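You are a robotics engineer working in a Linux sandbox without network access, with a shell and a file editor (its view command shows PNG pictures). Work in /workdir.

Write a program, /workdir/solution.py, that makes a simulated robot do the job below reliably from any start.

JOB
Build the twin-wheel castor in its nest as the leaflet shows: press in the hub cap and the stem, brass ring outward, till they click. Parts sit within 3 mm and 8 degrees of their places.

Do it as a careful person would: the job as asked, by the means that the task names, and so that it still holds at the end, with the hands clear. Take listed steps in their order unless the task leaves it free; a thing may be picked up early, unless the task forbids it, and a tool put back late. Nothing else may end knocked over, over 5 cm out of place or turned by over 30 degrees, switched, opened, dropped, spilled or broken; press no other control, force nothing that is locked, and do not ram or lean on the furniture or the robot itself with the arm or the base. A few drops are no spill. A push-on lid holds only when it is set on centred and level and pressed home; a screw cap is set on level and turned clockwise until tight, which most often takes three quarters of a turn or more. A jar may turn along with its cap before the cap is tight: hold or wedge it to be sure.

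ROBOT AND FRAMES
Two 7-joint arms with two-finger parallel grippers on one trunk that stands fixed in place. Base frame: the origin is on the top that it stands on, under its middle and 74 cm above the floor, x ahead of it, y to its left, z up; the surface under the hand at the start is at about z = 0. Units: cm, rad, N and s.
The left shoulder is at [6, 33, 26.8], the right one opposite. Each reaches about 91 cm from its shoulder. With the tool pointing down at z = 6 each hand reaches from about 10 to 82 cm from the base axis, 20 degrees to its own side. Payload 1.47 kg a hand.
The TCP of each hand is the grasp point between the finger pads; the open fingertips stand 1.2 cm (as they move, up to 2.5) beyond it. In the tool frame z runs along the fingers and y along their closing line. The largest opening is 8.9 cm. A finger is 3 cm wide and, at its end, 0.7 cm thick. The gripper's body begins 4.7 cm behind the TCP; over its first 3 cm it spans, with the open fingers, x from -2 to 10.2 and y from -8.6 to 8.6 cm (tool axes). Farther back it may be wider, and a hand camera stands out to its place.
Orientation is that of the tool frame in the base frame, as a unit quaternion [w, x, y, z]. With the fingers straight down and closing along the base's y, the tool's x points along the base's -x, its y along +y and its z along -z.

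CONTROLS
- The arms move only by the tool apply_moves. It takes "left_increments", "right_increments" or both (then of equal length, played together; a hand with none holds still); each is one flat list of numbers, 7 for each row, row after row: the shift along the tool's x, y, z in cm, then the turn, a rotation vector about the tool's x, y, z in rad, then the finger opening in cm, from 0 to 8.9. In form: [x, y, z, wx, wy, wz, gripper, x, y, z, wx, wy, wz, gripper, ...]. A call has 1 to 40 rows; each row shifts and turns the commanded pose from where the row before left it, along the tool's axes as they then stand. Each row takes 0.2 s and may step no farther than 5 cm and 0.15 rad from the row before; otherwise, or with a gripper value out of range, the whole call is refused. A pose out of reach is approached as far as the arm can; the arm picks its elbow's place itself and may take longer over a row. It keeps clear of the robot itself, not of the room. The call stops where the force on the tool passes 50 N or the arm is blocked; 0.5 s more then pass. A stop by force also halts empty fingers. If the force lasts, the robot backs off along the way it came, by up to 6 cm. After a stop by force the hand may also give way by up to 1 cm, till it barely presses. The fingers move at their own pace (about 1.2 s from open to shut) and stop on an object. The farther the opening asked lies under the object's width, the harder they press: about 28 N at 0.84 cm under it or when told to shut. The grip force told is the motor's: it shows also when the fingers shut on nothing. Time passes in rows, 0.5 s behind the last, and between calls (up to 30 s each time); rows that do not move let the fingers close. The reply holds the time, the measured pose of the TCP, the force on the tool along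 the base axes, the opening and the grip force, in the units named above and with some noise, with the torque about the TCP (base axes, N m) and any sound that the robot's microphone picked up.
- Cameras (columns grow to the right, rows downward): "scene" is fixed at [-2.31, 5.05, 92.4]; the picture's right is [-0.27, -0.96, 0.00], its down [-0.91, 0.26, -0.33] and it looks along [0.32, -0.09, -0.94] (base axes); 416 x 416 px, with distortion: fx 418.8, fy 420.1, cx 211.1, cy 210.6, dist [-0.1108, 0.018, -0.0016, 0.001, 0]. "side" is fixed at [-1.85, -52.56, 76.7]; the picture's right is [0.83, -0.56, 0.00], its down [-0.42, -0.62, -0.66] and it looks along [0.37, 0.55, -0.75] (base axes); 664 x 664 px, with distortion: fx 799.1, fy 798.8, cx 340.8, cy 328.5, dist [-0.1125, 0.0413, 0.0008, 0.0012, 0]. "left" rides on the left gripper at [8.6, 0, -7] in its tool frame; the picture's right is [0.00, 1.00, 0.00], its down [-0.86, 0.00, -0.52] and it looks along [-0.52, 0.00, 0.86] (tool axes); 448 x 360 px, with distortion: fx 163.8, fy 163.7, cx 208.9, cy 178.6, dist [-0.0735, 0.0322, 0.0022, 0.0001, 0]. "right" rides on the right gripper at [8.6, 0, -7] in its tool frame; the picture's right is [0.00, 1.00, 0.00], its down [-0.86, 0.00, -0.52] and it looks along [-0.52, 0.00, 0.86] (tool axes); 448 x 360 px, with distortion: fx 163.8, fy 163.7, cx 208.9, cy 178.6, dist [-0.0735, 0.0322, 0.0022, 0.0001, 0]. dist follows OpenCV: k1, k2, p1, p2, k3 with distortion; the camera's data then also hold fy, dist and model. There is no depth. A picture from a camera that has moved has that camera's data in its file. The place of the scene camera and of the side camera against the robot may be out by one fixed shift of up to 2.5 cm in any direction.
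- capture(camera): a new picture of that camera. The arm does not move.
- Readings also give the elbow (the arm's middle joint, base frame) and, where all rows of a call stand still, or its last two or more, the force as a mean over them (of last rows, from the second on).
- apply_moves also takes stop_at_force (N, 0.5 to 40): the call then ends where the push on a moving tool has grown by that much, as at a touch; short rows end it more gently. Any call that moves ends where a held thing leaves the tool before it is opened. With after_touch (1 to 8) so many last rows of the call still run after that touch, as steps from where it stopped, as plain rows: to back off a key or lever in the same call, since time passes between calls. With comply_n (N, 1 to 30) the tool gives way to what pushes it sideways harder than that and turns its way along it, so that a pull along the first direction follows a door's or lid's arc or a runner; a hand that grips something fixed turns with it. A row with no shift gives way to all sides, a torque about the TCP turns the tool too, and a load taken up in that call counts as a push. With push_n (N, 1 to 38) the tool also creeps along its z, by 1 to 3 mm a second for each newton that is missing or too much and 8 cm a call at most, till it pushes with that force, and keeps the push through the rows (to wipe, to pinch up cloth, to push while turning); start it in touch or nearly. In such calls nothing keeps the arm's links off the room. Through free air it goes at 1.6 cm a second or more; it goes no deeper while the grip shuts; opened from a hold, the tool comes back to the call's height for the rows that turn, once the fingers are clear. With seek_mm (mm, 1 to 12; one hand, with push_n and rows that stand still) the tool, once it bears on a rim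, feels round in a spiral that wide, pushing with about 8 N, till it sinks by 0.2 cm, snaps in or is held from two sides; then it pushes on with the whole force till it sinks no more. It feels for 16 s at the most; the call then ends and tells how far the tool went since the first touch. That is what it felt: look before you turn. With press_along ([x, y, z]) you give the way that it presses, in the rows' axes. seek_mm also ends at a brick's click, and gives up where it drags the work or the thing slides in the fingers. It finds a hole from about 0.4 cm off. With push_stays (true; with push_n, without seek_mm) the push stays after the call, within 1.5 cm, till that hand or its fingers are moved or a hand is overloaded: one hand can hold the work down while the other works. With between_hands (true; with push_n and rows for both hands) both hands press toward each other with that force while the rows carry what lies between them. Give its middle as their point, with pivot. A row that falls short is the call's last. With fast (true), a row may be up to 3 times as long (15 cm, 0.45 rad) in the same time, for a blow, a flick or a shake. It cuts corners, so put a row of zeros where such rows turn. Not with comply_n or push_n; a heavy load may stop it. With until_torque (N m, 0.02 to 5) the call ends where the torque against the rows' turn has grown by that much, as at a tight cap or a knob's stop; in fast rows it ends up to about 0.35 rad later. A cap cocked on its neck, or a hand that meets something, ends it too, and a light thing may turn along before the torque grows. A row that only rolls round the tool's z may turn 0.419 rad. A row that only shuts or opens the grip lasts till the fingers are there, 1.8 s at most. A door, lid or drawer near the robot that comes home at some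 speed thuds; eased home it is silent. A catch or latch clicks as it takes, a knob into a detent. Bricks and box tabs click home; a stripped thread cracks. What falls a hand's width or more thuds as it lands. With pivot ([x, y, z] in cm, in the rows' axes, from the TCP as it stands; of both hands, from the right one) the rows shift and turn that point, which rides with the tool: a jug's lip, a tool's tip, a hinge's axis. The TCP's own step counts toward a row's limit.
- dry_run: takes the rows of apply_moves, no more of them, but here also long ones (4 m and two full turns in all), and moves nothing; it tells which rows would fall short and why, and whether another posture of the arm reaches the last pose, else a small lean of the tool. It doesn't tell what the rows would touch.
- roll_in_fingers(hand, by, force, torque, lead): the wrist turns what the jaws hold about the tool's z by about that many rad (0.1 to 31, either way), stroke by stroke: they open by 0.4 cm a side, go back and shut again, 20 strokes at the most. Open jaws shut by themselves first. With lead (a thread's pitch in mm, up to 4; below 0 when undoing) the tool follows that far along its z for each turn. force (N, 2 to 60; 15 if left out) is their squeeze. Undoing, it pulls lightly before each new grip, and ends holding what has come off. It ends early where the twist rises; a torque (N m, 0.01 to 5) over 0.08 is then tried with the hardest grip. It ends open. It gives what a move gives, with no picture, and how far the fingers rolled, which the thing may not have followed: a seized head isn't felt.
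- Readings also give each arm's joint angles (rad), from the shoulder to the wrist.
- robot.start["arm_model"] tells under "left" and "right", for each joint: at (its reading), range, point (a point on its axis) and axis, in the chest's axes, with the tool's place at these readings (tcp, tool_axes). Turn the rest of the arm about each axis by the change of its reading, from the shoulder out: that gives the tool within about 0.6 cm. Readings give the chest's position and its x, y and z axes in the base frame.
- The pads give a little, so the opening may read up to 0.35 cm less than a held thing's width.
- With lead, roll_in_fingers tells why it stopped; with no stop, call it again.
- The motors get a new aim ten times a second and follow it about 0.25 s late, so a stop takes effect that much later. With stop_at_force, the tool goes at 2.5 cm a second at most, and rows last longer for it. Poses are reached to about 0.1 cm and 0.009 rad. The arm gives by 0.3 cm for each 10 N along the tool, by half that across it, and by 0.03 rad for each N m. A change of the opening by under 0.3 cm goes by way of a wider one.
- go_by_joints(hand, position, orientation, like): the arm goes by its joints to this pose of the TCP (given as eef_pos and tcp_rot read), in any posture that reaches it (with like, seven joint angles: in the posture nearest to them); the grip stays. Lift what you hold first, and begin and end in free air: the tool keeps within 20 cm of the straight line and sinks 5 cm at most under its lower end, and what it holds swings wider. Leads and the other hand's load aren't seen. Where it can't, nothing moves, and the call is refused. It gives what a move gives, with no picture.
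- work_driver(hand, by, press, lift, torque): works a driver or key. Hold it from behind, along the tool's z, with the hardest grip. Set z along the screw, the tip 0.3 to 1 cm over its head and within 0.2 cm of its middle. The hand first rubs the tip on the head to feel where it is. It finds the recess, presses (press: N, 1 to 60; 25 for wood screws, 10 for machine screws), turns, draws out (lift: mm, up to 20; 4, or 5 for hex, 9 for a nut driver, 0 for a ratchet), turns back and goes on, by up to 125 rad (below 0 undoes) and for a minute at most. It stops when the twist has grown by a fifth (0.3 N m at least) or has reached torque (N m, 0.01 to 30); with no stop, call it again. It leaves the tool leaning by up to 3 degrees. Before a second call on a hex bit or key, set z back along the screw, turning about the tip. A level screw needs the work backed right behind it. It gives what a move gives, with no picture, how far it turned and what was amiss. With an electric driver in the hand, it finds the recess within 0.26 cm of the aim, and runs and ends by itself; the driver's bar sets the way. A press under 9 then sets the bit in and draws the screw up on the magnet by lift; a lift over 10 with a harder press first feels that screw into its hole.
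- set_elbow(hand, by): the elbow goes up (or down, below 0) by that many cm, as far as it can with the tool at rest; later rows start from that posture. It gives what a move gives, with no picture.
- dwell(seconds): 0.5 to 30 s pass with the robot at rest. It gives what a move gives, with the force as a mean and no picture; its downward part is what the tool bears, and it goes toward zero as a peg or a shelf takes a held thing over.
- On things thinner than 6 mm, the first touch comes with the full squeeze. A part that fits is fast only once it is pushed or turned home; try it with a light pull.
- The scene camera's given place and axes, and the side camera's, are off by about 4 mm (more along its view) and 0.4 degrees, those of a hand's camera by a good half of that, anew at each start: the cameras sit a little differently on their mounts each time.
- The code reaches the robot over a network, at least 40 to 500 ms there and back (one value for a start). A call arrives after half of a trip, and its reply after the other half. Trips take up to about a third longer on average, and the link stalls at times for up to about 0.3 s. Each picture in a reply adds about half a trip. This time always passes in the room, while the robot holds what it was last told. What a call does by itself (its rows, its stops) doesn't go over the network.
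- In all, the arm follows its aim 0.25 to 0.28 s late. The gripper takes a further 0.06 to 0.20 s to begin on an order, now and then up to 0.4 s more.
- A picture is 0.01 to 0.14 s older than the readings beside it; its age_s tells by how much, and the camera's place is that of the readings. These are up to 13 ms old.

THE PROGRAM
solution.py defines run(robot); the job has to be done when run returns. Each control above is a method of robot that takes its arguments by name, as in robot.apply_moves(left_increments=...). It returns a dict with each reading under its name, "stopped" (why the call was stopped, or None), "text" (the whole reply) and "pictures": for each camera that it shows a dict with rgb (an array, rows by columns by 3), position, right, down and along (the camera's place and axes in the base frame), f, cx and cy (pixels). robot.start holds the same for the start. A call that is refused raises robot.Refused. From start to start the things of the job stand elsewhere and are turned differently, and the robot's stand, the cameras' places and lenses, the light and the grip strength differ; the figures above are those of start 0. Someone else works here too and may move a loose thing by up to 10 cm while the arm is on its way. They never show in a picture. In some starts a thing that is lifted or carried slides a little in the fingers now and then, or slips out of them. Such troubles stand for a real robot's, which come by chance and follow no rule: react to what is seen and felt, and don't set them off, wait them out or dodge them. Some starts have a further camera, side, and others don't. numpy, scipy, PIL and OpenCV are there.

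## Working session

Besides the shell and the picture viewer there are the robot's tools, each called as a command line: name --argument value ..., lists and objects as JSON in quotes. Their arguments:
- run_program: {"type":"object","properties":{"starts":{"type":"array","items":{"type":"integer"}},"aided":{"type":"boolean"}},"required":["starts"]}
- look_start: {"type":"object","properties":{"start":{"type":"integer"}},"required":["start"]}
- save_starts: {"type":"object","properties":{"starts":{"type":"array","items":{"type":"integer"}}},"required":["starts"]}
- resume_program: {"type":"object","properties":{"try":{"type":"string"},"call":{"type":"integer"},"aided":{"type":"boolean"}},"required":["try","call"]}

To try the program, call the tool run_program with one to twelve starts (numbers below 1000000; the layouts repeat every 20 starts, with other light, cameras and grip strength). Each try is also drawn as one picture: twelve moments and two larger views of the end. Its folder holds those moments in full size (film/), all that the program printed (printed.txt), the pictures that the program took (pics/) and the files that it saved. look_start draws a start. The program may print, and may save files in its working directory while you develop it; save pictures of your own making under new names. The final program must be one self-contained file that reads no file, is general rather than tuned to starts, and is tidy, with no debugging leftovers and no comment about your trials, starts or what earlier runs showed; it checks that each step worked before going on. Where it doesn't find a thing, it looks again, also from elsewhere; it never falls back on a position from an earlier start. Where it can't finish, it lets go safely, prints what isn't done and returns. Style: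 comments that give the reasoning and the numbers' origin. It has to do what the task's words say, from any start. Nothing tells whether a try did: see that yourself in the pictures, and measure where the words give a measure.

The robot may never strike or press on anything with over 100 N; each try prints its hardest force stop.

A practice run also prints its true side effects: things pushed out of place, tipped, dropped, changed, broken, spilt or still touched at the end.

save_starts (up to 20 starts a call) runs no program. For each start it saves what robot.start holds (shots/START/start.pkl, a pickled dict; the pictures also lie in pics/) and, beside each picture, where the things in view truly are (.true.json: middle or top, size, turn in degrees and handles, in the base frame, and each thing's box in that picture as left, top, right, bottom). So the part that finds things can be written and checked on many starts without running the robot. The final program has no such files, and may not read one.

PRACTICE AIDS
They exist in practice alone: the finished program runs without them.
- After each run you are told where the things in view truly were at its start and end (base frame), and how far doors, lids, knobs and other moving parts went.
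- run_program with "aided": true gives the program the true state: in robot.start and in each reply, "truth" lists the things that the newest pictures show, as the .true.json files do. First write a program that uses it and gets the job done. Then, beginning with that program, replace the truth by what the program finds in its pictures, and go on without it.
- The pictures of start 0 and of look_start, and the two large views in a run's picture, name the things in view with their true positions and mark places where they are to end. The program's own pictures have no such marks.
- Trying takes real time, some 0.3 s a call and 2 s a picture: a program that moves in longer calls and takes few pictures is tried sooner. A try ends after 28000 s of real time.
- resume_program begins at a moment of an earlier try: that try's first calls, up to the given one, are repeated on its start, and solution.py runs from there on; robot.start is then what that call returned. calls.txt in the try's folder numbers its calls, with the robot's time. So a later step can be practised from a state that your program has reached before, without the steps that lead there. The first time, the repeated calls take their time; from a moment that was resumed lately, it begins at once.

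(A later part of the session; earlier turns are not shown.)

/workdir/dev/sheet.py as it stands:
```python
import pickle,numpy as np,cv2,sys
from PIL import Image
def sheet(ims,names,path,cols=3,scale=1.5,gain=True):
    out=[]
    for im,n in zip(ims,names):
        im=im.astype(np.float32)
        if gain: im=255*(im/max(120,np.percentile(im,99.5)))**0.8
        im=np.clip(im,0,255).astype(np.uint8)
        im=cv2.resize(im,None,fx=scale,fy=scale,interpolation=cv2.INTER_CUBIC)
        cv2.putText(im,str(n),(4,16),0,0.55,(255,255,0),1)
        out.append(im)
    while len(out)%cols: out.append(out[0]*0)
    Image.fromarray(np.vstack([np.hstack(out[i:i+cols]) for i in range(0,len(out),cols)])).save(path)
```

```bash
cd /workdir; cat src/c_view.py src/d_find.py
```

```text
# ------------------------------------------------------------------- the hand

CAMERA_ON_TOOL = Pose((8.6, 0, -7.0), np.array([[0, -0.8552, -0.5183], [1, 0, 0], [0, -0.5183, 0.8552]]))
WIDEST = 8.9


def finger_reach(opening):
    """How far the tips stand beyond the TCP: they swing on 5.5 cm links, 1.2 cm open, 2.5 cm shut."""
    return np.sqrt(5.5 ** 2 - (opening / 2 - 0.9) ** 2) - 3.0


def hand_boxes(opening):
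    """The hand as boxes in the tool frame: x from, x to, |y| from, |y| to, lowest z."""
    pad, tip = opening / 2, finger_reach(opening)
    return [(-1.5, 1.5, pad, pad + 0.7, tip),            # the thin end of a finger
            (-1.5, 1.5, pad, pad + 1.4, tip - 0.8),      # the rest of it
            (-1.5, 1.5, pad, pad + 3.2, tip - 4.2),      # its knuckle
            (-1.0, 1.0, pad, pad + 5.2, tip - 5.8),      # its link
            (-2.7, 2.7, 0.0, 5.4, -4.5),                 # body
            (-3.9, 3.9, 0.0, 5.4, -7.5),
            (-5.8, 0.0, 0.0, 1.6, -7.9),                 # box on its back
            (3.0, 11.0, 0.0, 1.7, -6.3),                 # camera
            (-6.0, 6.0, 0.0, 6.0, -16.0)]                # wrist


def clearance(tool, opening, points):
    """Least distance from the hand to points on the tops of things; each box reaches up without end."""
    x, y, z = tool.inv(points).T[:, :, None]
    x0, x1, y0, y1, lowest = np.array(hand_boxes(opening)).T
    gaps = np.stack([np.maximum(x0 - x, x - x1), np.maximum(y0 - abs(y), abs(y) - y1), z - lowest])
    return np.min(np.linalg.norm(np.maximum(gaps, 0), axis=0) + np.minimum(gaps.max(0), 0))


# ------------------------------------------------------------------- pictures

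def sample(image, pixels):
    """Bilinear values of an image at an array of (column, row) places."""
    where = pixels.reshape(-1, 2).T[::-1]
    planes = image.reshape(image.shape[:2] + (-1,))
    values = [ndimage.map_coordinates(planes[..., k], where, order=1, mode="nearest") for k in range(planes.shape[2])]
    return np.stack(values, -1).reshape(pixels.shape[:-1] + image.shape[2:])


class View:
    """A hand camera's picture, with the tool pose at which it was taken."""

    def __init__(self, picture, tool, opening, mount):
        self.tool, self.opening = tool, opening
        self.focal = np.array([picture["f"], picture.get("fy", picture["f"])])
        self.centre = np.array([picture["cx"], picture["cy"]]) - 0.5    # pixel middles at whole numbers
        self.dist = np.array(picture.get("dist", np.zeros(5)), float)
        self.remount(mount)
        rgb = np.asarray(picture["rgb"], np.float32)
        self.open_view = self._clear_of_hand(rgb.shape[:2])
        self._compare_with_table(rgb)

    def remount(self, mount):
        self.camera = self.tool @ CAMERA_ON_TOOL @ Pose.nudge(mount)

    def project(self, points):
        local = (np.asarray(points, float) - self.camera.pos) @ self.camera.rot
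        depth = np.maximum(local[..., 2], 0.05)
        x, y = np.clip(local[..., 0] / depth, -3, 3), np.clip(local[..., 1] / depth, -3, 3)
        k1, k2, p1, p2, k3 = self.dist
        r2 = x * x + y * y
        gain = 1 + r2 * (k1 + r2 * (k2 + r2 * k3))
        return np.stack([x * gain + 2 * p1 * x * y + p2 * (r2 + 2 * x * x),
                         y * gain + p1 * (r2 + 2 * y * y) + 2 * p2 * x * y], -1) * self.focal + self.centre

    def scale(self, point):
        """Pixels per cm at a point."""
        return self.focal[0] / max((point - self.camera.pos) @ self.camera.rot[:, 2], 1.0)

    def sees(self, pixels):
        return sample(self.open_view, pixels) > 0.5

    def hull(self, points, grow=0):
        """Mask of the convex hull of some points."""
        mask = np.zeros(self.open_view.shape, np.uint8)
        cv2.fillConvexPoly(mask, cv2.convexHull(np.round(self.project(points)).astype(np.int32)), 1)
        return cv2.dilate(mask, np.ones((2 * grow + 1,) * 2, np.uint8)) > 0

    def _clear_of_hand(self, size):
        self.open_view = np.zeros(size, np.float32)
        clear = np.zeros(size, bool)
        clear[2:int(self.centre[1] + 0.66 * self.focal[1]), 2:-2] = True    # lower down is the hand's body
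        for x0, x1, y0, y1, tip in hand_boxes(self.opening)[:3]:
            for sign in (1, -1):
                corners = [(x, sign * y, z) for x in (x0, x1) for y, z in
                           ((y0, tip), (y1, tip), (y0, -6.0), (y1 + 1.5, -6.0))]
                clear &= ~self.hull(self.tool(corners), 1)
        return clear.astype(np.float32)

    def _compare_with_table(self, rgb):
        """Cues that ignore exposure, colour cast and shadow: log colour ratios against the green top."""
        logs = np.log(cv2.GaussianBlur(rgb, (0, 0), 0.8) + 6)
        green = logs @ np.float32([-0.5, 1, -0.5])
        clear = self.open_view > 0
        # Grey things are 0.15 to 0.2 less green than the top, which is the greenest large area.
        table = clear & (green > np.percentile(green[clear], 85) - 0.075)
        typical = np.median(logs[table], axis=0)
        weight = table.astype(np.float32)
        local = ((cv2.GaussianBlur(logs * weight[..., None], (0, 0), 14) + 0.02 * typical)
                 / (cv2.GaussianBlur(weight, (0, 0), 14)[..., None] + 0.02))
        ratio = logs - local
        blue = np.clip((ratio[..., 2] - ratio[..., 0] - 0.15) / 0.5, 0, 1)
        grey = np.clip(ratio @ np.float32([0.5, -1, 0.5]) / 0.16, 0, 1)
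        # The walls of black parts mirror the green, but are darker than any shadow.
        dark = np.maximum(grey, np.clip((-ratio.mean(2) - 0.4) / 0.4, 0, 1))
        self.cues = {"blue": blue, "grey": grey * (1 - blue), "dark": dark * (1 - blue)}
        # White balance: the top gets its colour under neutral light.
        self.image = rgb * (np.float32([0.90, 1.12, 0.97]) / np.maximum(np.exp(typical) - 6, 10))

    def in_picture(self, edges, pose):
        """Pixel places and outward unit normals of a shape's edges."""
        points = pose(edges.points)
        pixels = self.project(points)
        along = unit(self.project(points + 0.02 * edges.tangents @ pose.rot.T) - pixels)
        normals = along[:, ::-1] * [1, -1]
        outward = self.project(points + 0.02 * edges.outward @ pose.rot.T) - pixels
        return pixels, normals * np.where(np.sum(normals * outward, 1) < 0, -1, 1)[:, None]

    def trace(self, shape, pose, reach):
        """Finds each edge point's colour step within `reach` pixels along its normal.

        Returns the edges in sight, where their steps lie, their normals and which were found.
        """
        edges = shape.edges(pose.inv(self.camera.pos))
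        pixels, normals = self.in_picture(edges, pose)
        seen = self.sees(pixels + normals) & self.sees(pixels - normals)
        edges, pixels, normals = edges.only(seen), pixels[seen], normals[seen]
        offsets = np.arange(-reach - 1.5, reach + 1.6, 0.5)
        lines = pixels[:, None] + offsets[:, None] * normals[:, None]
        across = 0.7 * (normals[:, ::-1] * [1, -1])[:, None]
        colours = sum(sample(self.image, lines + k * across) for k in (-1, 0, 1)) / 3
        profile = np.einsum("nsc,nc->ns", colours, edges.colour)
        slope = profile[:, 4:] + profile[:, 3:-1] - profile[:, 1:-3] - profile[:, :-4]
        offsets = offsets[2:-2]
        best = 1 + np.argmax((slope * np.exp(-0.3 * (offsets / reach) ** 2))[:, 1:-1], axis=1)
        before, peak, after = (slope[np.arange(len(best)), best + k] for k in (-1, 0, 1))
        shift = offsets[best] + 0.5 * np.clip(0.5 * (before - after) / np.minimum(before - 2 * peak + after, -1e-6), -1, 1)
        found = (peak > 0.05) & (peak >= np.maximum(before, after) - 0.01)
        return edges, pixels + shift[:, None] * normals, normals, found


def fit(view, shape, place, start, spread, reaches=(3.0, 2.0, 1.5)):
    """Adjusts the parameters of place(parameters) -> Pose till the shape's edges meet the picture's.

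    `spread` is how far each parameter is expected to lie from `start`.  Returns the
    parameters and the share of the edge points in sight that agree within 0.8 pixel.
    """
    start = values = np.array(start, float)
    agreement = 0.0
    for reach in reaches:
        edges, targets, normals, found = view.trace(shape, place(values), reach)
        if found.sum() < 10:
            return values, 0.0

        def misses(trial):
            return np.sum((view.project(place(trial)(edges.points)) - targets) * normals, 1)[found]

        def cost(trial):
            # Cauchy weighting, so that glints and neighbours count little.
            miss = misses(trial) / (0.25 * reach)
            return np.r_[np.sign(miss) * np.sqrt(np.log1p(miss ** 2)), (trial - start) / spread]

        values = least_squares(cost, values, method="lm", x_scale=np.array(spread, float), max_nfev=60).x
        agreement = np.sum(np.abs(misses(values)) < 0.8) / len(found)
    return values, agreement


# ------------------------------------------------------------ finding things

class Sighting:
    """A shape's placement, how well it fitted, and the pixels per cm at which it was seen."""

    def __init__(self, shape, pose, quality, scale):
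        self.shape, self.pose, self.quality, self.scale = shape, pose, quality, scale

    @property
    def middle(self):
        return self.pose(self.shape.middle)

    def overlaps(self, other):
        return np.linalg.norm((self.middle - other.middle)[:2]) < 0.75 * (self.shape.radius + other.shape.radius)


def contrast(view, shape, pose, shifts, usable):
    """For each pixel shift of the silhouette: how much more of the shape's cue lies inside than outside."""
    edges = shape.edges(pose.inv(view.camera.pos))
    pixels, normals = view.in_picture(edges.only(edges.rim), pose)
    step = max(2.0, 0.3 * view.scale(pose.pos)) * normals
    inner, outer = pixels - step + shifts[:, None], pixels + step + shifts[:, None]
    cue = view.cues[shape.cue]
    seen = sample(usable, inner) * sample(usable, outer)
    return np.sum((sample(cue, inner) - sample(cue, outer)) * seen, 1) / np.maximum(seen.sum(1), 0.6 * len(pixels))


def locate(view, shape, around, within, usable=None, yaws=None, z=0.0):
    """The best placement of a shape that lies flat with its middle about `within` of `around`."""
    usable = view.open_view if usable is None else usable
    centre = np.r_[around[:2], z + shape.middle[2]]
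    count = int(np.ceil(within / 0.25))
    grid = patch(-within, within, -within, within, 0.0, within / count)
    shifts = view.project(centre + grid) - view.project(centre)
    best = (-np.inf, None)
    for yaw in shape.yaws if yaws is None else yaws:
        pose = Pose.flat(0, 0, yaw)
        pose = pose.moved(centre - pose(shape.middle))
        scores = contrast(view, shape, pose, shifts, usable)
        if shape is STEM:
            scores += 0.5 * brassiness(view, pose, shifts)
        if scores.max() > best[0]:
            best = (scores.max(), np.r_[(pose.pos + grid[scores.argmax()])[:2], yaw])
    spread = (0.3, 0.3, 0.1 if len(shape.yaws) > 1 else 1e-4)
    reach = float(np.clip(0.3 * view.scale(centre), 1.5, 4.0))
    values, agreement = fit(view, shape, lambda v: Pose.flat(*v, z), best[1], spread, (reach, 2.0, 1.5))
    pose = Pose.flat(*values, z)
    quality = contrast(view, shape, pose, np.zeros((1, 2)), usable)[0] * (1 + agreement) / 2
    if shape is STEM:
        quality += brassiness(view, pose)[0]
    return Sighting(shape, pose, quality, view.scale(centre))


def brassiness(view, pose, shifts=np.zeros((1, 2))):
    """How much yellower a stem is at its ring's place than at the same place on its other end."""
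    def yellow(y):
        colour = sample(view.image, view.project(pose([(x, y, STEM_AXIS + 0.5) for x in (-0.2, 0, 0.2)]))
                        + shifts[:, None]).mean(1)
        return -(colour @ LESS_BRASS) / (colour.mean(1) + 0.1)
    return np.clip(yellow(RING_AT) - yellow(-RING_AT), -0.5, 0.5)


def shank_evidence(view, pose):
    """How clearly a thin upright shank stands on a blue disc: its colour against both flanks."""
    axis = pose(at_height(np.zeros((12, 2)), np.linspace(2.0, PIN_LENGTH, 12)))
    side = unit(np.cross(view.camera.pos - pose.pos, pose.rot[:, 2]) + 1e-6)
    pixels = view.project(axis[:, None] + np.outer([-0.9, -0.2, 0, 0.2, 0.9], side))
    lanes = sample(view.image, pixels)
    apart = np.minimum(*(np.linalg.norm(lanes[:, 1:4] - lanes[:, k, None], axis=2) for k in (0, 4)))
    return np.mean(apart.max(1) * (1 - sample(view.cues["blue"], pixels[:, 2])))


class TopMap:
    """The table top as a grid of 0.25 cm cells, onto which a picture's cues can be laid."""
    CELL = 0.25
    x, y = np.meshgrid(np.arange(0, 66, CELL), np.arange(-56, 56, CELL), indexing="ij")

    @classmethod
    def of(cls, view, images, z):
        pixels = view.project(np.stack([cls.x, cls.y, np.full_like(cls.x, z)], -1)).astype(np.float32)
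        return [cv2.remap(image, pixels[..., 0], pixels[..., 1], cv2.INTER_LINEAR) for image in images]

    @classmethod
    def mean_over(cls, values, weight, region, least):
        """At each cell, the weighted mean of the values over region(dx, dy) about it."""
        span = np.arange(-96, 97) * cls.CELL
        kernel = region(*np.meshgrid(span, span, indexing="ij")).astype(np.float32)
        rows, columns = (np.abs(np.nonzero(kernel.any(axis))[0] - 96).max() for axis in (1, 0))
        kernel = kernel[96 - rows:97 + rows, 96 - columns:97 + columns] / kernel.sum()
        total, share = (cv2.filter2D(image, -1, kernel, borderType=cv2.BORDER_CONSTANT)
                        for image in (values * weight, weight))
        return total / np.maximum(share, least)

    @classmethod
    def peaks(cls, score, floor, count):
        found = np.argwhere((score == ndimage.maximum_filter(score, 9)) & (score > floor))
        found = found[np.argsort(-score[tuple(found.T)])][:count]
        return [np.array([cls.x[i, j], cls.y[i, j]]) for i, j in found]


def find_nest(view):
    """The plate is the one grey rectangle of its size with green all round it."""
    grey, seen = TopMap.of(view, (view.cues["grey"], view.open_view), PLATE_TOP)
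    score = (TopMap.mean_over(grey, seen, lambda x, y: (abs(x) < 4) & (abs(y) < 5.8), 0.9)
             - TopMap.mean_over(grey, seen, lambda x, y: abs(np.maximum(abs(x) - 4.8, abs(y) - 6.6) - 1.2) < 0.6, 0.5))
    found = [locate(view, PLATE, peak, 1.5) for peak in TopMap.peaks(score, 0.35, 3)]
    return max(found, key=lambda sighting: sighting.quality, default=None)


def find_leaflet(views, nest):
    """The middle of the leaflet's foot: a 42 cm line with green before it and paper behind."""
    grey = seen = 0
    for view in views:
        usable = view.open_view * ~view.hull(nest(PLATE.top), 1)
        cue, weight = TopMap.of(view, (view.cues["grey"], usable), 0.0)
        grey, seen = grey + cue * weight, seen + weight
    grey, seen = grey / np.maximum(seen, 1e-3), np.minimum(seen, 1) * (TopMap.x > 20)
    best = (0.35, None)
    for yaw in np.radians(np.arange(-30, 31, 1.5)):
        def strip(near, far, inner, outer):
            def region(x, y):
                depth, aside = x * np.cos(yaw) + y * np.sin(yaw), abs(y * np.cos(yaw) - x * np.sin(yaw))
                return (depth > near) & (depth < far) & (aside >= inner) & (aside < outer)
            return TopMap.mean_over(grey, seen, region, 0.5)
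        half = LEAFLET_WIDTH / 2
        score = strip(0, 1.2, 0, half) - strip(-1.2, 0, 0, half) - 0.1 * strip(0, 1.2, half, half + 2)
        if score.max() > best[0]:
            best = (score.max(), Pose.flat(*TopMap.peaks(score, 0, 1)[0], yaw))
    return best[1]


def leaflet_points(pose):
    """The leaning face and the stand behind it, taken 1 cm wider at each end."""
    half = LEAFLET_WIDTH / 2 + 1
    points = patch(0, LEAFLET_DEPTH, -half, half, 0.0, 0.7)
    points[:, 2] = LEAFLET_HEIGHT * np.minimum(points[:, 0] / LEAFLET_RUN, 1) + 0.3
    return pose(points)


def find_parts(view, hidden):
    """Every loose part that lies in a picture outside the convex point sets `hidden`."""
    usable = view.open_view.copy()
    for points in hidden:
        usable[view.hull(points)] = 0
    sightings = []
    for cue, radius, shapes, floor in (("blue", 1.0, (CAP, PIN), 0.25), ("dark", 2.0, (WHEEL, FORK), 0.35),
                                       ("grey", 1.0, (STEM,), 0.12)):
        values, seen = TopMap.of(view, (view.cues[cue], usable), 0.7)
        score = (TopMap.mean_over(values, seen, lambda x, y: np.hypot(x, y) < radius, 0.8)
                 - TopMap.mean_over(values, seen, lambda x, y: abs(np.hypot(x, y) - radius - 1.8) < 0.5, 0.5))
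        for peak in TopMap.peaks(score, floor, 10):
            if any(np.linalg.norm(peak - known.middle[:2]) < known.shape.radius + 0.3 for known in sightings):
                continue
            best = identify(view, [locate(view, shape, peak, 1.0, usable) for shape in shapes])
            if best.quality > LEAST_QUALITY[best.shape] and not any(best.overlaps(known) for known in sightings):
                sightings.append(best)
    return sightings


def identify(view, guesses):
    """Chooses among the shapes that were fitted to one spot."""
    by_shape = {guess.shape: guess for guess in guesses}
    if PIN in by_shape:
        # Pin head and cap are the same blue disc; the shank tells them apart.
        return by_shape[PIN if shank_evidence(view, by_shape[PIN].pose) > 0.15 else CAP]
    return max(guesses, key=lambda guess: guess.quality)


LEAST_QUALITY = {PLATE: 0.4, WHEEL: 0.4, FORK: 0.4, CAP: 0.35, PIN: 0.3, STEM: 0.3}
```

```bash
cd /workdir; cat src/e_arm.py src/f_calib.py src/g_scene.py
```

```text
# ------------------------------------------------------------------- the arms

class Trouble(Exception):
    """A step went wrong in a way that a fresh attempt may mend."""


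class Arm:
    """One arm, with its hand camera."""

    def __init__(self, robot, side):
        self.robot, self.side = robot, side
        self.sign = 1 if side == "left" else -1
        self.shoulder = np.array([6.0, 33.0 * self.sign])
        self.mount = np.zeros(6)                 # the camera's offset on its mount
        self.nest = None                         # the nest's pose in this arm's readings
        self.opening = WIDEST
        self.read(robot.start)
        self.aim = self.tool                     # where the motors hold the tool, on average

    def read(self, reply):
        def reading(name):
            return reply[f"{self.side}_{name}"]
        w, x, y, z = reading("tcp_rot")
        self.tool = Pose(reading("eef_pos"), Rotation.from_quat([x, y, z, w]).as_matrix())
        self.force = np.array(reply.get(f"{self.side}_mean force", reading("wrist_force")))
        self.width, self.squeeze = reading("width"), reading("finger_force")
        self.roll = reading("joint angles")[6]
        self.stopped, self.text = reply["stopped"], reply["text"]

    def rows(self, goals, step, angle=0.14):
        """Straight steps through the goals, inside the limits of 5 cm and 0.15 rad a row."""
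        rows, at = [], self.aim
        for goal in goals:
            shift, spin = goal.pos - at.pos, turn_of(at.rot.T @ goal.rot)
            count = int(max(np.linalg.norm(shift) / step, np.linalg.norm(spin) / angle)) + 1
            for k in range(count):
                rows.append([*(shift / count) @ at.rot @ turn(spin * k / count), *spin / count, self.opening])
            at = goal
        return rows

    def play(self, rows, **options):
        for first in range(0, len(rows), 40):
            numbers = [float(number) for row in rows[first:first + 40] for number in row]
            self.read(self.robot.apply_moves(**{f"{self.side}_increments": numbers}, **options))
            if self.stopped:
                self.aim = self.tool
                break

    def move(self, *goals, step=3.5, guard=None):
        """Goes through the goals; with a guard, it stops where the push has grown by that many N."""
        self.play(self.rows(goals, step), **({"stop_at_force": guard} if guard else {}))
        # Joint friction scatters each arrival by 0.1 cm.  Taking all of that for a lasting
        # offset would make the next move overshoot, so only a part of it is carried over.
        off = goals[-1].inv @ self.tool
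        if self.stopped or np.linalg.norm(off.pos) > 0.3:
            self.aim = self.tool
        else:
            self.aim = goals[-1] @ Pose.nudge(0.35 * np.r_[off.pos, turn_of(off.rot)])

    def still(self, count=1):
        return [[0] * 6 + [self.opening]] * count

    def rest(self):
        self.read(self.robot.dwell(seconds=0.5))

    def miss(self, goal):
        """Distance and angle by which the tool is off a pose."""
        return np.linalg.norm(goal.pos - self.tool.pos), np.linalg.norm(turn_of(self.tool.rot.T @ goal.rot))

    def settle(self, goal, within):
        """Repeats a short move till the tool is that near; it gives up at a touch."""
        for _ in range(8):
            distance, angle = self.miss(goal)
            if (distance < within and angle < 0.012) or np.linalg.norm(self.force) > 4:
                break
            self.move(goal, step=0.3, guard=5)
            if self.stopped:
                break

    def grip(self, opening):
        """Sets the fingers and waits till they have stopped."""
        self.opening = float(np.clip(opening, 0, WIDEST))
        for _ in range(4):
            before = self.width
            self.play(self.still(3))
            if abs(self.width - self.opening) < 0.06 or (abs(self.width - before) < 0.02 and self.squeeze > 5):
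                break

    def look(self):
        self.rest()
        picture = self.robot.capture(camera=self.side)["pictures"][self.side]
        return View(picture, self.tool, self.width, self.mount)

    def swing_to(self, goal):
        """The turn about the vertical that leaves the last joint nearest its middle, and where that is.

        The joint takes up the tool's heading relative to the bearing from the shoulder.
        """
        def bearing(pose):
            return np.arctan2(*(pose.pos[:2] - self.shoulder)[::-1])
        swing = wrap(goal.yaw - self.tool.yaw)
        roll = self.roll + self.sign * (swing - bearing(goal) + bearing(self.tool))
        return swing + self.sign * (wrap(roll) - roll), wrap(roll)

    def route(self, goal, height):
        """Poses that lead up to a height, across, and down to the goal."""
        start, swing = self.tool, self.swing_to(goal)[0]
        count = int(max(np.linalg.norm(goal.pos - start.pos) / 3.3,
                        np.hypot(swing, goal.lean - start.lean) / 0.13)) + 1
        levels = max(height, start.pos[2]), max(height, goal.pos[2])
        across = [tool_pose(*(start.pos + t * (goal.pos - start.pos))[:2], np.interp(t, (0, 1), levels),
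                            start.yaw + t * swing, start.lean + t * (goal.lean - start.lean))
                  for t in np.linspace(0, 1, count + 1)]
        return across + [goal]

    def reaches(self, goal):
        """Asks the robot whether it can come down on a pose from above."""
        path = self.route(goal, 20.0)[:-1]
        rows = self.rows(path[::3] + path[-1:] + [goal.moved(4 * UP), goal], 60.0, 1.0)
        reply = self.robot.dry_run(**{f"{self.side}_increments": [float(n) for row in rows for n in row]})
        return not any("fall short" in key for key in reply)


# ---------------------------------------------------------------- calibration

def screw_in(view, point):
    """Pixel place of the dark cross of the screw near a point, or None."""
    span = np.arange(-24, 25) / 24                                   # 24 samples a cm
    grid = point + np.stack([*np.meshgrid(span, span, indexing="ij"), np.zeros((49, 49))], -1)
    pixels = view.project(grid)
    if not view.sees(pixels[12:-12, 12:-12]).all():
        return None
    light = sample(view.image, pixels) @ LIGHTER
    dark = (ndimage.gaussian_filter(light, 5) - ndimage.gaussian_filter(light, 2.2)) / light.mean()
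    i, j = np.array(np.unravel_index(dark[14:-14, 14:-14].argmax(), (21, 21))) + 14
    if dark[i, j] < 0.01 or dark[i, j] < dark[i - 1:i + 2, j - 1:j + 2].max():
        return None
    steps = [0.5 * (a - c) / (a - 2 * b + c) for a, b, c in (dark[i - 1:i + 2, j], dark[i, j - 1:j + 2])]
    return view.project(grid[i, j] + np.r_[steps, 0] / 24)


def calibrate(views, nest):
    """Camera mount and nest pose that make the plate's screws agree in views from all sides.

    Returns them with the number of screw sightings that agree within 0.6 pixel.
    """
    guesses = [locate(view, PLATE, nest(PLATE.middle), 1.5).pose for view in views]
    values = np.r_[np.zeros(6), nest.pos[:2], nest.yaw]
    for _ in range(2):
        sightings = [(view, screw, screw_in(view, guess(screw))) for view, guess in zip(views, guesses)
                     for screw in SCREWS]
        sightings = [sighting for sighting in sightings if sighting[2] is not None]
        if len(sightings) < 6:
            return values[:6], nest, 0

        def misses(trial):
            for view in views:
                view.remount(trial[:6])
            pose = Pose.flat(*trial[6:])
            return np.array([view.project(pose(screw)) - pixel for view, screw, pixel in sightings])

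        def cost(trial, noise):
            miss = misses(trial).ravel() / noise
            return np.r_[np.sign(miss) * np.sqrt(4 * np.log1p(miss ** 2 / 4)), trial[:6] / MOUNT_SPREAD]

        for noise in (2.0, 0.5, 0.15):
            values = least_squares(cost, values, args=(noise,), method="lm").x
        errors = np.linalg.norm(misses(values), axis=1)
        guesses = [Pose.flat(*values[6:])] * len(views)
    calibrate.errors = errors  #DEV
    return values[:6], guesses[0], int(np.sum(errors < 0.6))


MOUNT_SPREAD = np.array([0.25, 0.25, 0.3, 0.004, 0.004, 0.004])     # "a good half" of 4 mm and 0.4 degrees


# ------------------------------------------------------- what is on the table

def block(x0, x1, y0, y1, top):
    return np.vstack([patch(x0, x1, y0, y1, z, 0.6) for z in (0.0, top)])


# The robot's own arm bases, and the foot, bracket and pole of its trunk.
ROBOT = [column(6, 33, 6.6, 30), column(6, -33, 6.6, 30), column(0, 0, 5.2, 7),
         patch(-8, 8, -2.8, 2.8, 11.8, 0.6), column(0, 0, 2, 30)]


class Scene:
    """The nest, the leaflet, the parts built so far and the loose ones as last seen."""

    def __init__(self, nest, leaflet):
        self.nest, self.built, self.loose = nest, [], []
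        self.leaflet = [] if leaflet is None else [leaflet_points(leaflet)]

    def hidden(self):
        """Convex things in whose outline no loose part is looked for."""
        plate = np.vstack([at_height(PLATE.outline[0], z) for z in (0, PLATE_TOP)])
        return (ROBOT + self.leaflet + [self.nest(points) for points in (plate, block(*POST), block(*CRADLE))]
                + [(self.nest @ seat)(np.vstack([shape.top, shape.top * [1, 1, 0]])) for shape, seat in self.built])

    def obstacles(self, but=None):
        return np.vstack(ROBOT + self.leaflet + [self.nest(PLATE.top)]
                         + [(self.nest @ seat)(shape.top) for shape, seat in self.built]
                         + [part.pose(part.shape.top) for part in self.loose if part is not but])

    def update(self, view):
        """Takes in what a picture shows; a nearer look overrules a farther one."""
        found = find_parts(view, self.hidden())
        for old in list(self.loose):
            same = [new for new in found if new.overlaps(old)]
            nearer = view.scale(old.middle) > 0.8 * old.scale
            in_sight = view.sees(view.project(old.pose(old.shape.top))).mean() > 0.9
            if same and not nearer and np.linalg.norm(same[0].middle - old.middle) < 1.0:
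                found.remove(same[0])
            elif same or (nearer and in_sight):
                self.loose.remove(old)
        self.loose += found

    def best(self, shape):
        """The most convincing sighting of a shape, or None."""
        return max((part for part in self.loose if part.shape is shape), key=lambda part: part.quality, default=None)
```

```bash
cd /workdir; cat src/h_job.py; cat dev/rec.py dev/main.py dev/mk.sh dev/notes.sh
```

```text
# -------------------------------------------------------------------- the job

# Each part with its place in the nest's frame, in the leaflet's order.  The heights
# follow from the parts' thicknesses and were confirmed by touch.
STEPS = [(PIN, Pose((0, 0, 0.75))), (WHEEL, Pose((0, 0, 1.22))), (FORK, Pose((0, 0, 2.73))),
         (WHEEL, Pose((0, 0, 4.52))), (CAP, Pose((0, 0, 6.1))),
         (STEM, Pose((SOCKET_X, SOCKET_Y - COLLAR_HALF, 3.63 - STEM_AXIS)))]
PIN_TIP = 0.75 + PIN_LENGTH
HOVER = 11.0                                     # the fingertips then pass 1.3 cm over the finished castor

# A way to take a part: the arm, the tool's pose, the opening on the way down and the Grip.
Plan = namedtuple("Plan", "arm tool opening grip")


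class Hold:
    """A part in the fingers: its pose in the tool frame."""

    def __init__(self, arm, shape, grip, pose):
        self.arm, self.shape, self.grip, self.pose = arm, shape, grip, pose
        self.width = arm.width

    def tool_for(self, place):
        return place @ self.pose.inv

    @property
    def place(self):
        return self.arm.tool @ self.pose

    def check(self):
        if self.arm.width < 0.5 * self.width:
            raise Trouble(f"the {self.shape.name} slipped out of the fingers")

    def slide_in(self, view, start=(0, 0, 0)):
        """The pads leave a part three ways to slide: along x, along z, and round the closing line."""
        return fit(view, self.shape, lambda slide: view.tool @ self.slid(slide), start, (0.5, 0.5, 0.15))

    def slid(self, slide):
        pivot = Pose(self.pose([*self.grip.at, self.grip.tips + 0.5]))
        return pivot @ Pose.nudge([slide[0], 0, slide[1], 0, slide[2], 0]) @ pivot.inv @ self.pose


class Job:
    def __init__(self, robot):
        self.arms = [Arm(robot, "left"), Arm(robot, "right")]
        self.scene = None
        self.working = None                      # the arm that is out over the table

    # ---- getting about

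    def travel(self, arm, goal, lowest=HOVER):
        """Goes across at the least height at which the hand clears everything by 1 cm."""
        if self.working is not arm:
            self.park()
        self.working = arm
        obstacles = self.scene.obstacles()
        for height in (lowest, lowest + 4, lowest + 9, 31.0):
            path = arm.route(goal, height)
            if min(clearance(pose, max(arm.opening, arm.width), obstacles) for pose in path[:-1]) > 1.0:
                break
        arm.move(*path)
        if arm.stopped or arm.miss(goal)[0] > 1.0:
            raise Trouble(f"the {arm.side} hand didn't get there: {arm.stopped}")

    def park(self):
        arm, self.working = self.working, None
        if arm:
            arm.move(*arm.route(tool_pose(28, 42 * arm.sign, 31, arm.sign * np.pi / 2), 31.0))

    def survey(self):
        """Finds the nest, the leaflet and the parts from high up, above the leaflet's top."""
        for arm in self.arms:
            arm.opening = 2.0
            arm.move(arm.tool.moved(max(31 - arm.tool.pos[2], 0) * UP))
        views = []
        for arm in self.arms[::-1]:
            arm.move(*arm.route(tool_pose(27, 2 + 19 * arm.sign, 29, 0), 29.0))
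        for arm in self.arms:
            views.append(arm.look())
        nests = [nest for nest in map(find_nest, views) if nest]
        nest = max(nests, key=lambda sighting: sighting.quality).pose
        self.scene = Scene(nest, find_leaflet(views, nest))
        for view in views:
            self.scene.update(view)
        for self.working in self.arms:
            self.park()

    def calibrate(self, arm):
        """Looks at the plate from four sides and two heights."""
        arm.opening, views = WIDEST, []
        for quarter, z in ((0, 17), (0, 10), (1, 10), (2, 17), (2, 10), (3, 10)):
            self.travel(arm, tool_pose(*self.scene.nest(PLATE.middle)[:2], z, arm.sign * (0.35 + quarter * np.pi / 2)), z)
            views.append(arm.look())
        arm.mount, arm.nest, agreeing = calibrate(views, self.scene.nest)
        note("calibrated", arm.side, arm.mount.round(3), arm.nest.pos.round(2), round(arm.nest.yaw, 4), agreeing)  #DEV
        self.scene.nest = arm.nest

    # ---- taking a part

    def plans(self, part):
        """Ways to take a part that keep the hand off everything else, best first."""
        obstacles = self.scene.obstacles(but=part)
        obstacles = obstacles[np.linalg.norm(obstacles - part.middle, axis=1) < 24]
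        ranked = []
        for arm in self.arms:
            far = np.linalg.norm(part.middle[:2] - arm.shoulder)
            for grip in part.shape.grips:
                yaws = (np.radians(np.arange(0, 360, 15)) if grip.heading is None
                        else [part.pose.yaw + arm.sign * grip.heading])
                for yaw in yaws:
                    for lean, slack in ((0, 1.0), (0, 0.6), (0, 0.35), (-0.35, 0.8)):
                        tool = grip_pose(part, grip, yaw, lean)
                        opening = grip.width + 2 * slack
                        room = min(clearance(tool.moved(z * UP), width, obstacles)
                                   for z, width in ((0, opening), (0, grip.width), (4, opening)))
                        roll = abs(arm.swing_to(tool)[1])
                        if room > 0.15 and roll < 2.9:
                            merit = min(room, 1.2) + slack + 3 * lean - 0.03 * far - 0.03 * roll ** 3
                            ranked.append((merit, Plan(arm, tool, opening, grip)))
        return [plan for _, plan in sorted(ranked, key=lambda entry: -entry[0])]

    def plan(self, part, arm=None):
        for plan in [plan for plan in self.plans(part) if arm in (None, plan.arm)][:12]:
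            if plan.arm.reaches(plan.tool):
                return plan
        raise Trouble(f"there is no room to take the {part.shape.name}")

    def fetch(self, shape):
        part = self.scene.best(shape)
        if part is None:
            raise Trouble(f"the {shape.name} isn't in sight")
        plan = self.plan(part)
        arm = plan.arm
        if arm.nest is None:
            self.calibrate(arm)
        arm.opening = plan.opening
        self.travel(arm, plan.tool.moved((HOVER - plan.tool.pos[2]) * UP))
        self.scene.update(arm.look())
        near = [new for new in self.scene.loose if new.shape is shape and new is not part and new.overlaps(part)]
        if not near:
            raise Trouble(f"the {shape.name} isn't where it was seen")
        part = near[0]
        plan = self.plan(part, arm)
        arm.opening = plan.opening
        self.travel(arm, plan.tool.moved(3.0 * UP))
        arm.grip(plan.opening)
        arm.settle(plan.tool.moved(3.0 * UP), 0.12)
        arm.move(plan.tool, step=0.3, guard=5)
        if arm.stopped:
            raise Trouble(f"the fingers met something beside the {shape.name}")
        arm.settle(plan.tool, 0.1)
        arm.grip(0)
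        if abs(arm.width - plan.grip.width) > 0.3:
            raise Trouble(f"the fingers shut at {arm.width} cm, not on the {shape.name}")
        view = arm.look()
        seen = locate(view, shape, part.middle, 0.5, yaws=[part.pose.yaw if plan.grip.heading is None
                                                           else arm.tool.yaw - arm.sign * plan.grip.heading])
        # The pads square a part up with the tool; a round one is simply counted as squared.
        pose = Pose.flat(*seen.pose.pos[:2], arm.tool.yaw - arm.sign * np.pi / 2)
        hold = Hold(arm, shape, plan.grip, arm.tool.inv @ pose)
        hold.reference = hold.slide_in(view)[0]
        note("took", shape.name, arm.side, "yaw", round(np.degrees(arm.tool.yaw)), "lean", round(arm.tool.lean, 2), "open", plan.opening, "held", hold.pose.pos.round(2), "dyaw", round(np.degrees(wrap(seen.pose.yaw - pose.yaw)), 1), "q", round(part.quality, 2), round(seen.quality, 2), "ref", hold.reference.round(3), "w", arm.width)  #DEV
        self.scene.loose.remove(part)
        return hold

    # ---- putting it in

    def bring(self, hold, place):
        """Carries a part to a place in the nest's frame and sees how it now sits in the fingers."""
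        arm = hold.arm
        height = PIN_TIP + 1.6 + arm.tool.pos[2] - hold.place.pos[2]
        try:
            self.travel(arm, hold.tool_for(arm.nest @ place), height)
        finally:
            hold.check()
        slide, agreement = hold.slide_in(arm.look(), hold.reference)
        note("slide", (slide - hold.reference).round(3), round(agreement, 2), "w", arm.width)  #DEV
        hold.check()

    def thread(self, hold, seat):
        """Lowers a part into the pocket or onto the pin till it rests on its seat."""
        arm = hold.arm
        entry = PLATE_TOP if hold.shape is PIN else PIN_TIP

        def at(z):
            return hold.tool_for(arm.nest @ Pose((0, 0, z)))

        self.bring(hold, Pose((0, 0, entry + 0.9)))
        arm.settle(at(entry + 0.3), 0.07)
        floor = seat.pos[2]
        for z, step in ((entry - 0.5, 0.1), (floor + 0.4, 0.3), (floor - 0.3, 0.07)):
            if z < (arm.nest.inv @ hold.place).pos[2]:
                arm.move(at(z), step=step, guard=3)
            hold.check()
            if arm.stopped or arm.force[2] > 3:
                break
        height = (arm.nest.inv @ hold.place).pos[2]
        if hold.shape is PIN and height > floor + 0.25:
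            arm.play(arm.still(2), push_n=6, seek_mm=3)
            arm.aim = arm.tool
            height = (arm.nest.inv @ hold.place).pos[2]
        note("rests", (arm.nest.inv @ hold.place).pos.round(2), arm.force, bool(arm.stopped))  #DEV
        if height > floor + 0.3:
            raise Trouble(f"the {hold.shape.name} stopped {height - floor:.1f} cm over its seat")

    def press(self, arm, direction):
        """Pushes on in small steps till the part clicks; then takes the load off."""
        row = [*(0.06 * direction) @ arm.tool.rot, 0, 0, 0, arm.opening]
        clicked = False
        for _ in range(16):
            arm.play([row] * 2)
            clicked |= "snap" in arm.text
            push = -arm.force @ direction
            note("press", arm.tool.pos, arm.force, "snap" in arm.text)  #DEV
            if push > (12 if clicked else 30) or arm.stopped:
                break
        back = [*(-0.03 * max(push, 0) * direction) @ arm.tool.rot, 0, 0, 0, arm.opening]
        arm.play([back])
        arm.aim = arm.tool
        return clicked

    def insert_stem(self, hold, seat):
        arm = hold.arm
        ahead = arm.nest.rot[:, 1]

        def at(short):
            return hold.tool_for(arm.nest @ seat.moved([0, -short, 0]))

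        gap = STEM_HALF - COLLAR_HALF            # this far short of its seat, the stem's end is at the mouth
        self.bring(hold, seat.moved([0, -gap - 1.2, 0]))
        arm.settle(at(gap + 0.4), 0.07)
        for short in (gap - 0.5, 0.6, 0.1):
            arm.move(at(short), step=0.1, guard=4)
            hold.check()
            if arm.stopped or -arm.force @ ahead > 4:
                break
        short = (seat.pos - (arm.nest.inv @ hold.place).pos)[1]
        note("stem short", round(short, 2), arm.force, "snap" in arm.text)  #DEV
        if short > 0.8:
            raise Trouble("the stem didn't enter the socket")
        return self.press(arm, ahead)

    def let_go(self, arm):
        arm.grip(arm.width + 1.2)
        arm.move(arm.tool.moved(max(HOVER + 1 - arm.tool.pos[2], 4) * UP))

    def step(self, shape, seat):
        hold = self.fetch(shape)
        if shape is STEM:
            clicked = self.insert_stem(hold, seat)
        else:
            self.thread(hold, seat)
            clicked = shape is not CAP or self.press(hold.arm, -UP)
        self.let_go(hold.arm)
        hold.arm.look()
        if not clicked:
            raise Trouble(f"the {shape.name} didn't click")
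        self.scene.built.append((shape, seat))

    def run(self):
        self.survey()
        for shape, seat in STEPS:
            tag(shape.name)  #DEV
            for attempt in range(3):
                try:
                    self.step(shape, seat)
                    break
                except Trouble as trouble:
                    print(trouble)
                    if "isn't where" not in str(trouble):  #DEV
                        arm = self.working  #DEV
                        if arm: arm.rest(); arm.look(); arm.move(arm.tool.moved(8 * UP)); arm.look()  #DEV
                        return  #DEV
        self.park()
        print("done")


def grip_pose(part, grip, yaw, lean):
    """The tool pose that puts the middle of the fingertips at the grip's place."""
    tool = tool_pose(0, 0, 0, yaw, lean)
    # Leaning lowers one corner of the 3 cm wide tips; the pads then hold 0.4 cm above their end.
    contact = part.pose([*grip.at, grip.tips + 1.5 * abs(np.sin(lean)) + 0.4 * np.cos(lean)])
    return tool.moved(contact - tool([0, 0, finger_reach(grip.width) - 0.4]))

# ---- dev only: records every call
import pickle as _pk, traceback as _tb
class Recorder:
    def __init__(s, robot):
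        s._r = robot; s.start = robot.start; s.Refused = robot.Refused; s.n = 0
        s.f = open('log.txt', 'w'); s.truth = robot.start.get('truth'); s.views = []; s.last = robot.start; s.tag = ''; s.side = 'left'
    def note(s, *a):
        s.f.write('# ' + ' '.join(str(x) for x in a) + '\n'); s.f.flush()
    def __getattr__(s, name):
        fn = getattr(s._r, name)
        def call(**kw):
            r = fn(**kw); s.n += 1
            if r.get('truth'): s.truth = r['truth']
            side = 'left' if 'left_increments' in kw else 'right' if 'right_increments' in kw else kw.get('camera', kw.get('hand', getattr(s, 'side', 'left')))
            s.side = side
            opts = {k[:7]: v for k, v in kw.items() if 'increments' not in k and k not in ('seconds','camera')}
            inc = kw.get(side + '_increments')
            line = f"{s.n} {name[:5]} {side[0]} {opts if opts else ''}"
            if inc is not None:
                a = np.array(inc).reshape(-1, 7); line += f" {len(a)}r d{a[:, :3].sum(0).round(2).tolist()} g{a[-1, 6]:.1f}"
            if side + '_eef_pos' in r:
                s.last = r
                w, x, y, z = r[side + '_tcp_rot']; R = Rotation.from_quat([x, y, z, w]).as_matrix()
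                line += f" t{r['time_s']} p{r[side + '_eef_pos']} yaw{np.degrees(Pose(rot=R).yaw):.1f} z{R[:2, 2].round(3).tolist()} F{r.get(side + '_mean force', r[side + '_wrist_force'])} T{r[side + '_wrist_torque']} w{r[side + '_width']} f{r[side + '_finger_force']} j7 {r[side + '_joint angles'][6]:.2f}"
            known = ('eef_pos', 'tcp_rot', 'wrist_', 'width', 'finger_force', 'joint angles', 'elbow', 'chest', 'time_s', 'mean force', 'joints allow', 'stops so far', 'stopped in row')
            extra = [l for l in r['text'].split('\n') if l.strip() and not any(k in l.split(':')[0] for k in known)]
            if name == 'capture':
                s.views.append(dict(n=s.n, side=side, pic=r['pictures'][side], reading={k: v for k, v in s.last.items() if k not in ('pictures', 'truth', 'text', 'arm_model')}, truth=r.get('truth'), tag=getattr(s, 'tag', '')))
                extra = [f'view {len(s.views) - 1}']
            s.f.write(line + (f" STOP {r['stopped'].split(':',1)[-1][:60]}" if r['stopped'] else '') + (' | ' + ' | '.join(extra) if extra else '') + '\n'); s.f.flush()
            return r
        return call
    def save(s, **more):
        _pk.dump(dict(views=s.views, **more), open('views.pkl', 'wb'))

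def note(*a): REC.note(*a)
def tag(t): REC.tag = t; REC.note('=====', t)
def run(robot):
    global REC
    REC = Recorder(robot); job = Job(REC); REC.tag = 'survey'
    try: job.run()
    except Exception: print(_tb.format_exc()[-900:])
    REC.save(mounts={a.side: a.mount for a in job.arms}, nests={a.side: a.nest and (a.nest.pos, a.nest.yaw) for a in job.arms})
#!/bin/sh
# dev build: sources + recorder + an experiment
cd /workdir; cat src/[a-y]_*.py dev/rec.py dev/$1 > solution.py; python3 -c "import ast;ast.parse(open('solution.py').read())"
#!/bin/sh
cd /workdir/runs; for d in $1*; do echo "== $d"; grep '^#' $d/log.txt | grep -v '=====' | grep -E "${2:-.}" | cut -c3-170; done
```

```bash
cd /workdir; cat dev/lib.py dev/t_bias.py dev/show.py dev/t_survey.py dev/x5.py; ls runs | tail -30; ls runs/015_start1 runs/015_start1/* | head -50
```

```text
import glob,pickle,json,sys,time
import numpy as np
from PIL import Image
sys.path.insert(0,'/workdir/dev')
from sheet import sheet
src=''.join(open(f).read() for f in sorted(glob.glob('/workdir/src/[a-y]_*.py')))
exec(compile(src,'src','exec'),globals())
def given_tool(p):
    M=np.array([p['right'],p['down'],p['along']],float).T
    u,_,vt=np.linalg.svd(M)
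    return Pose(p['position'],u@vt)@CAMERA_ON_TOOL.inv
def truth(s):
    th={}
    for f in glob.glob(f'/workdir/shots/{s%20}/pics/*.true.json'):
        for t in json.load(open(f))['things']: th[(t['name'],tuple(t['centre']))]=t
    return list(th.values())
NAMES={'axle pin':PIN,'tyred wheel':WHEEL,'castor fork':FORK,'hub cap':CAP,'castor stem':STEM}
def draw(view,items,scale=3,crop=None,half=45):
    im=np.clip(255*(np.maximum(view.image,0)*0.55)**0.75,0,255).astype(np.uint8)
    im=cv2.resize(im,None,fx=scale,fy=scale,interpolation=cv2.INTER_CUBIC)
    for shape,pose in items:
        e=shape.edges(pose.inv(view.camera.pos))
        for uv in view.project(pose(e.points)):
            c=np.round((uv+0.5)*scale-0.5).astype(int)
            if abs(c).max()<1e4: cv2.circle(im,(int(c[0]),int(c[1])),1,(255,0,0),-1)
    if crop is not None:
        c=((view.project(crop)+0.5)*scale).astype(np.float32)
        im=cv2.getRectSubPix(im,(2*half*scale,2*half*scale),(float(np.clip(c[0],0,im.shape[1]-1)),float(np.clip(c[1],0,im.shape[0]-1))))
    return im
def load(run):
    d=pickle.load(open(glob.glob(f'/workdir/runs/{run}/views.pkl')[0],'rb'))
    return d
def tool_of(v):
    r=v['reading']; s=v['side']; w,x,y,z=r[s+'_tcp_rot']
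    return Pose(r[s+'_eef_pos'],Rotation.from_quat([x,y,z,w]).as_matrix())
def view_of(v,mount=np.zeros(6)):
    return View(v['pic'],tool_of(v),v['reading'][v['side']+'_width'],mount)
from lib import *
from multiprocessing import Pool
LOW='low' in sys.argv
def one(run):
    d=load(run); out=[]; mounts={}
    for side in ('left','right'):
        vs=[view_of(v) for v in d['views'] if v['side']==side and (v['tag']=='calib' or (LOW and v['tag']=='low'))]
        n0=Pose.flat(*d['nests'][side][0][:2].round())
        mounts[side],nest,k=calibrate(vs,n0)
        out.append(('nest',np.r_[(nest.pos-n0.pos)[:2],nest.yaw,np.median(calibrate.errors),k]))
        # error of the screw under the fingers in the low views
        for v in d['views']:
            if v['side']==side and v['tag']=='low':
                w=view_of(v,mounts[side]); sc=min(n0(SCREWS),key=lambda s:np.linalg.norm(s-w.tool.pos)); px=screw_in(w,sc)
                if px is not None:
                    r=least_squares(lambda e:w.project(sc+w.tool.rot[:,:2]@e)-px,[0,0]).x; out.append(('lowscrew',r))
    pend={}
    for v in d['views']:
        if v['tag'][:4] not in('hove','near'): continue
        name=v['tag'].split(' ',1)[1]; shape={s.name:s for s in NAMES.values()}[name]
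        w=view_of(v,mounts[v['side']])
        T=[t for t in v['truth'] if NAMES.get(t['name']) is shape]
        if not T: continue
        t=min(T,key=lambda t:np.linalg.norm(t['centre'][:2]-w.tool.pos[:2]))
        if np.linalg.norm(t['centre'][:2]-w.tool.pos[:2])>3: continue
        g=locate(w,shape,np.array(t['centre']),0.8)
        key=(v['tag'],tuple(t['centre']))
        if key in pend:
            w0,g0=pend.pop(key)
            b=((g.pose.pos-g0.pose.pos)/2)@w.tool.rot
            m=((g.middle+g0.middle)/2-t['centre'])[:2]
            out.append((v['tag'],np.r_[b[:2],wrap(g.pose.yaw-g0.pose.yaw)/2,min(g.quality,g0.quality),m if shape is not FORK else [0,0]]))
        else: pend[key]=(w,g)
    return out
if __name__=='__main__':
    np.set_printoptions(suppress=True,linewidth=200)
    res=sum(Pool(2).map(one,[f'015_start{s}' for s in (1,4,5,9,10,17)]),[])
    for k in sorted({r[0] for r in res}):
        q=np.array([r[1] for r in res if r[0]==k]); print(f'{k:16s}',len(q),'med',np.median(q,0).round(3),'sd',q.std(0).round(3))
from lib import *
# usage: show.py run idx idx ... ; crops round the fingers
def crop(run,i,half=60,scale=3,at=None):
    d=load(run); r=d['views'][i]; v=view_of(r,d.get('mounts',{}).get(r['side'],np.zeros(6)))
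    im=draw(v,[],scale,v.tool([0,0,3.5]) if at is None else at,half) if half else draw(v,[],scale)
    cv2.putText(im,f"{run} v{i} {r['tag']}",(4,14),0,0.5,(255,255,0),1); return im
if __name__=='__main__':
    ims=[]; half=60; scale=3; cols=4
    for a in sys.argv[1:]:
        if a.startswith('h'): half=int(a[1:]); scale=max(1,round(180/half)) if half else 1
        elif a.startswith('c'): cols=int(a[1:])
        elif '_' in a: run=a
        else: ims.append(crop(run,int(a),half,scale))
    while len(ims)%cols: ims.append(ims[0]*0)
    Image.fromarray(np.vstack([np.hstack(ims[i:i+cols]) for i in range(0,len(ims),cols)])).save('/workdir/v/a.png')
from lib import *
from multiprocessing import Pool
def one(s):
    f=sorted(glob.glob(f'/workdir/runs/00[67]_start{s}/shots.pkl'))[-1]
    sh=pickle.load(open(f,'rb'))
    views=[View(p,given_tool(p),8.9,np.zeros(6)) for _,p,_ in sh]
    nests=[find_nest(v) for v in views]
    nest=max([n for n in nests if n],key=lambda n:n.quality)
    leaf=find_leaflet(views,nest.pose)
    T=[t for t in truth(s) if t['name'] in NAMES]
    out=[('nest',n.quality,s) for n in nests]; used=set()
    for v in views:
        hid=[nest.pose(np.vstack([at_height(PLATE.outline[0],z) for z in (0,PLATE_TOP)])),nest.pose(np.vstack([patch(*POST),patch(*POST[:4],1)])),nest.pose(np.vstack([patch(*CRADLE),patch(*CRADLE[:4],1)])),column(6,33,7,25),column(6,-33,7,25),column(0,0,6,10)]
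        if leaf is not None: hid.append(leaflet_points(leaf))
        for g in find_parts(v,hid):
            d,i=min((np.linalg.norm(g.middle[:2]-t['centre'][:2]),i) for i,t in enumerate(T))
            true=NAMES[T[i]['name']] if d<1.5 else None
            if true is g.shape: used.add(i)
            out.append((g.shape.name+' as '+(true.name if true else 'nothing'),g.quality,s))
            if true is not g.shape: print(s,g.shape.name,'is',true and true.name,g.middle[:2].round(),round(g.quality,2),round(g.scale,1))
            if true in(PIN,CAP): out.append(('shank '+true.name,shank_evidence(v,g.pose),s))
            if true is g.shape and true in (STEM,FORK):
                e=abs(np.degrees(wrap(g.pose.yaw-np.radians(T[i]['yaw']-(90 if true is FORK else 0)))))
                out.append(('yaw '+true.name,e,s))
    for i,t in enumerate(T):
        if i not in used: print(s,'MISSED',t['name'],t['centre'])
    return out
if __name__=='__main__':
    res=sum(Pool(2).map(one,range(20)),[])
    for k in sorted({r[0] for r in res}):
        q=np.array([r[1] for r in res if r[0]==k]); print(k,len(q),np.percentile(q,[0,10,50,90,100]).round(2))

def note(*a): REC.note(*a)
def tag(t): REC.tag = t; REC.note('=====', t)
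def run(robot):
    global REC
    REC = Recorder(robot); job = Job(REC); REC.tag = 'survey'
    try: collect(job)
    except Exception: print(_tb.format_exc()[-900:])
    REC.save(mounts={a.side: a.mount for a in job.arms}, nests={a.side: a.nest and (a.nest.pos, a.nest.yaw) for a in job.arms})
def collect(job):
    job.survey()
    for arm in job.arms:
        tag('calib'); job.calibrate(arm)
        tag('low'); arm.opening=4.0
        obs=job.scene.obstacles(); n=0
        for sc in (SCREWS[2],SCREWS[3]):
            for q in (0,1,2,3):
                g=tool_pose(*arm.nest(sc)[:2],5.2,arm.sign*(0.35+q*np.pi/2))
                if n<4 and clearance(g,4.0,obs)>0.6 and clearance(g.moved(3*UP),4.0,obs)>0.6:
                    job.travel(arm,g); arm.look(); n+=1
        for part in list(job.scene.loose):
            if (part.middle[1]>arm.nest.pos[1])!=(arm.sign>0) or part.middle[0]<15: continue
            obs=job.scene.obstacles(but=part); grip=part.shape.grips[0]
            y0=part.pose.yaw+arm.sign*np.pi/2 if grip.heading else None
            best=None
            for y in ([y0] if y0 is not None else np.radians(np.arange(0,180,15))):
                gs=[grip_pose(part,grip,y+k*np.pi,0).moved(0.3*UP) for k in (0,1)]
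                room=min(clearance(g,grip.width+2.4,obs) for g in gs)-max(0,max(abs(arm.swing_to(g)[1]) for g in gs)-2.7)*10
                if best is None or room>best[0]: best=(room,gs)
            if best[0]<0.7: continue
            arm.opening=grip.width+2.4
            for g in best[1]:
                tag('hover '+part.shape.name); job.travel(arm,g.moved((HOVER-g.pos[2])*UP)); arm.look()
                tag('near '+part.shape.name); arm.move(g,step=0.5,guard=5); arm.look()
006_start7
006_start8
006_start9
007_start10
007_start11
007_start12
007_start13
007_start14
007_start15
007_start16
007_start17
007_start18
007_start19
008_start0
008_start12
008_start7
009_start0
010_start0
011_start0
012_start0
013_start0
013_start1
014_start0
014_start1
015_start1
015_start10
015_start17
015_start4
015_start5
015_start9
runs/015_start1/calls.txt
runs/015_start1/film.png
runs/015_start1/log.txt
runs/015_start1/printed.txt
runs/015_start1/solution.py
runs/015_start1/views.pkl

runs/015_start1:
calls.txt
film
film.png
log.txt
pics
printed.txt
solution.py
views.pkl

runs/015_start1/film:
00_0s.png
01_24s.png
02_44s.png
03_64s.png
04_83s.png
05_96s.png
06_127s.png
07_155s.png
08_195s.png
09_220s.png
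10_261s.png
11_291s.png

runs/015_start1/pics:
000_left.json
000_left.png
000_right.json
000_right.png
000_scene.json
000_scene.png
000_side.json
000_side.png
007_left.json
007_left.png
009_right.json
009_right.png
016_left.json
016_left.png
019_left.json
019_left.png
023_left.json
023_left.png
```

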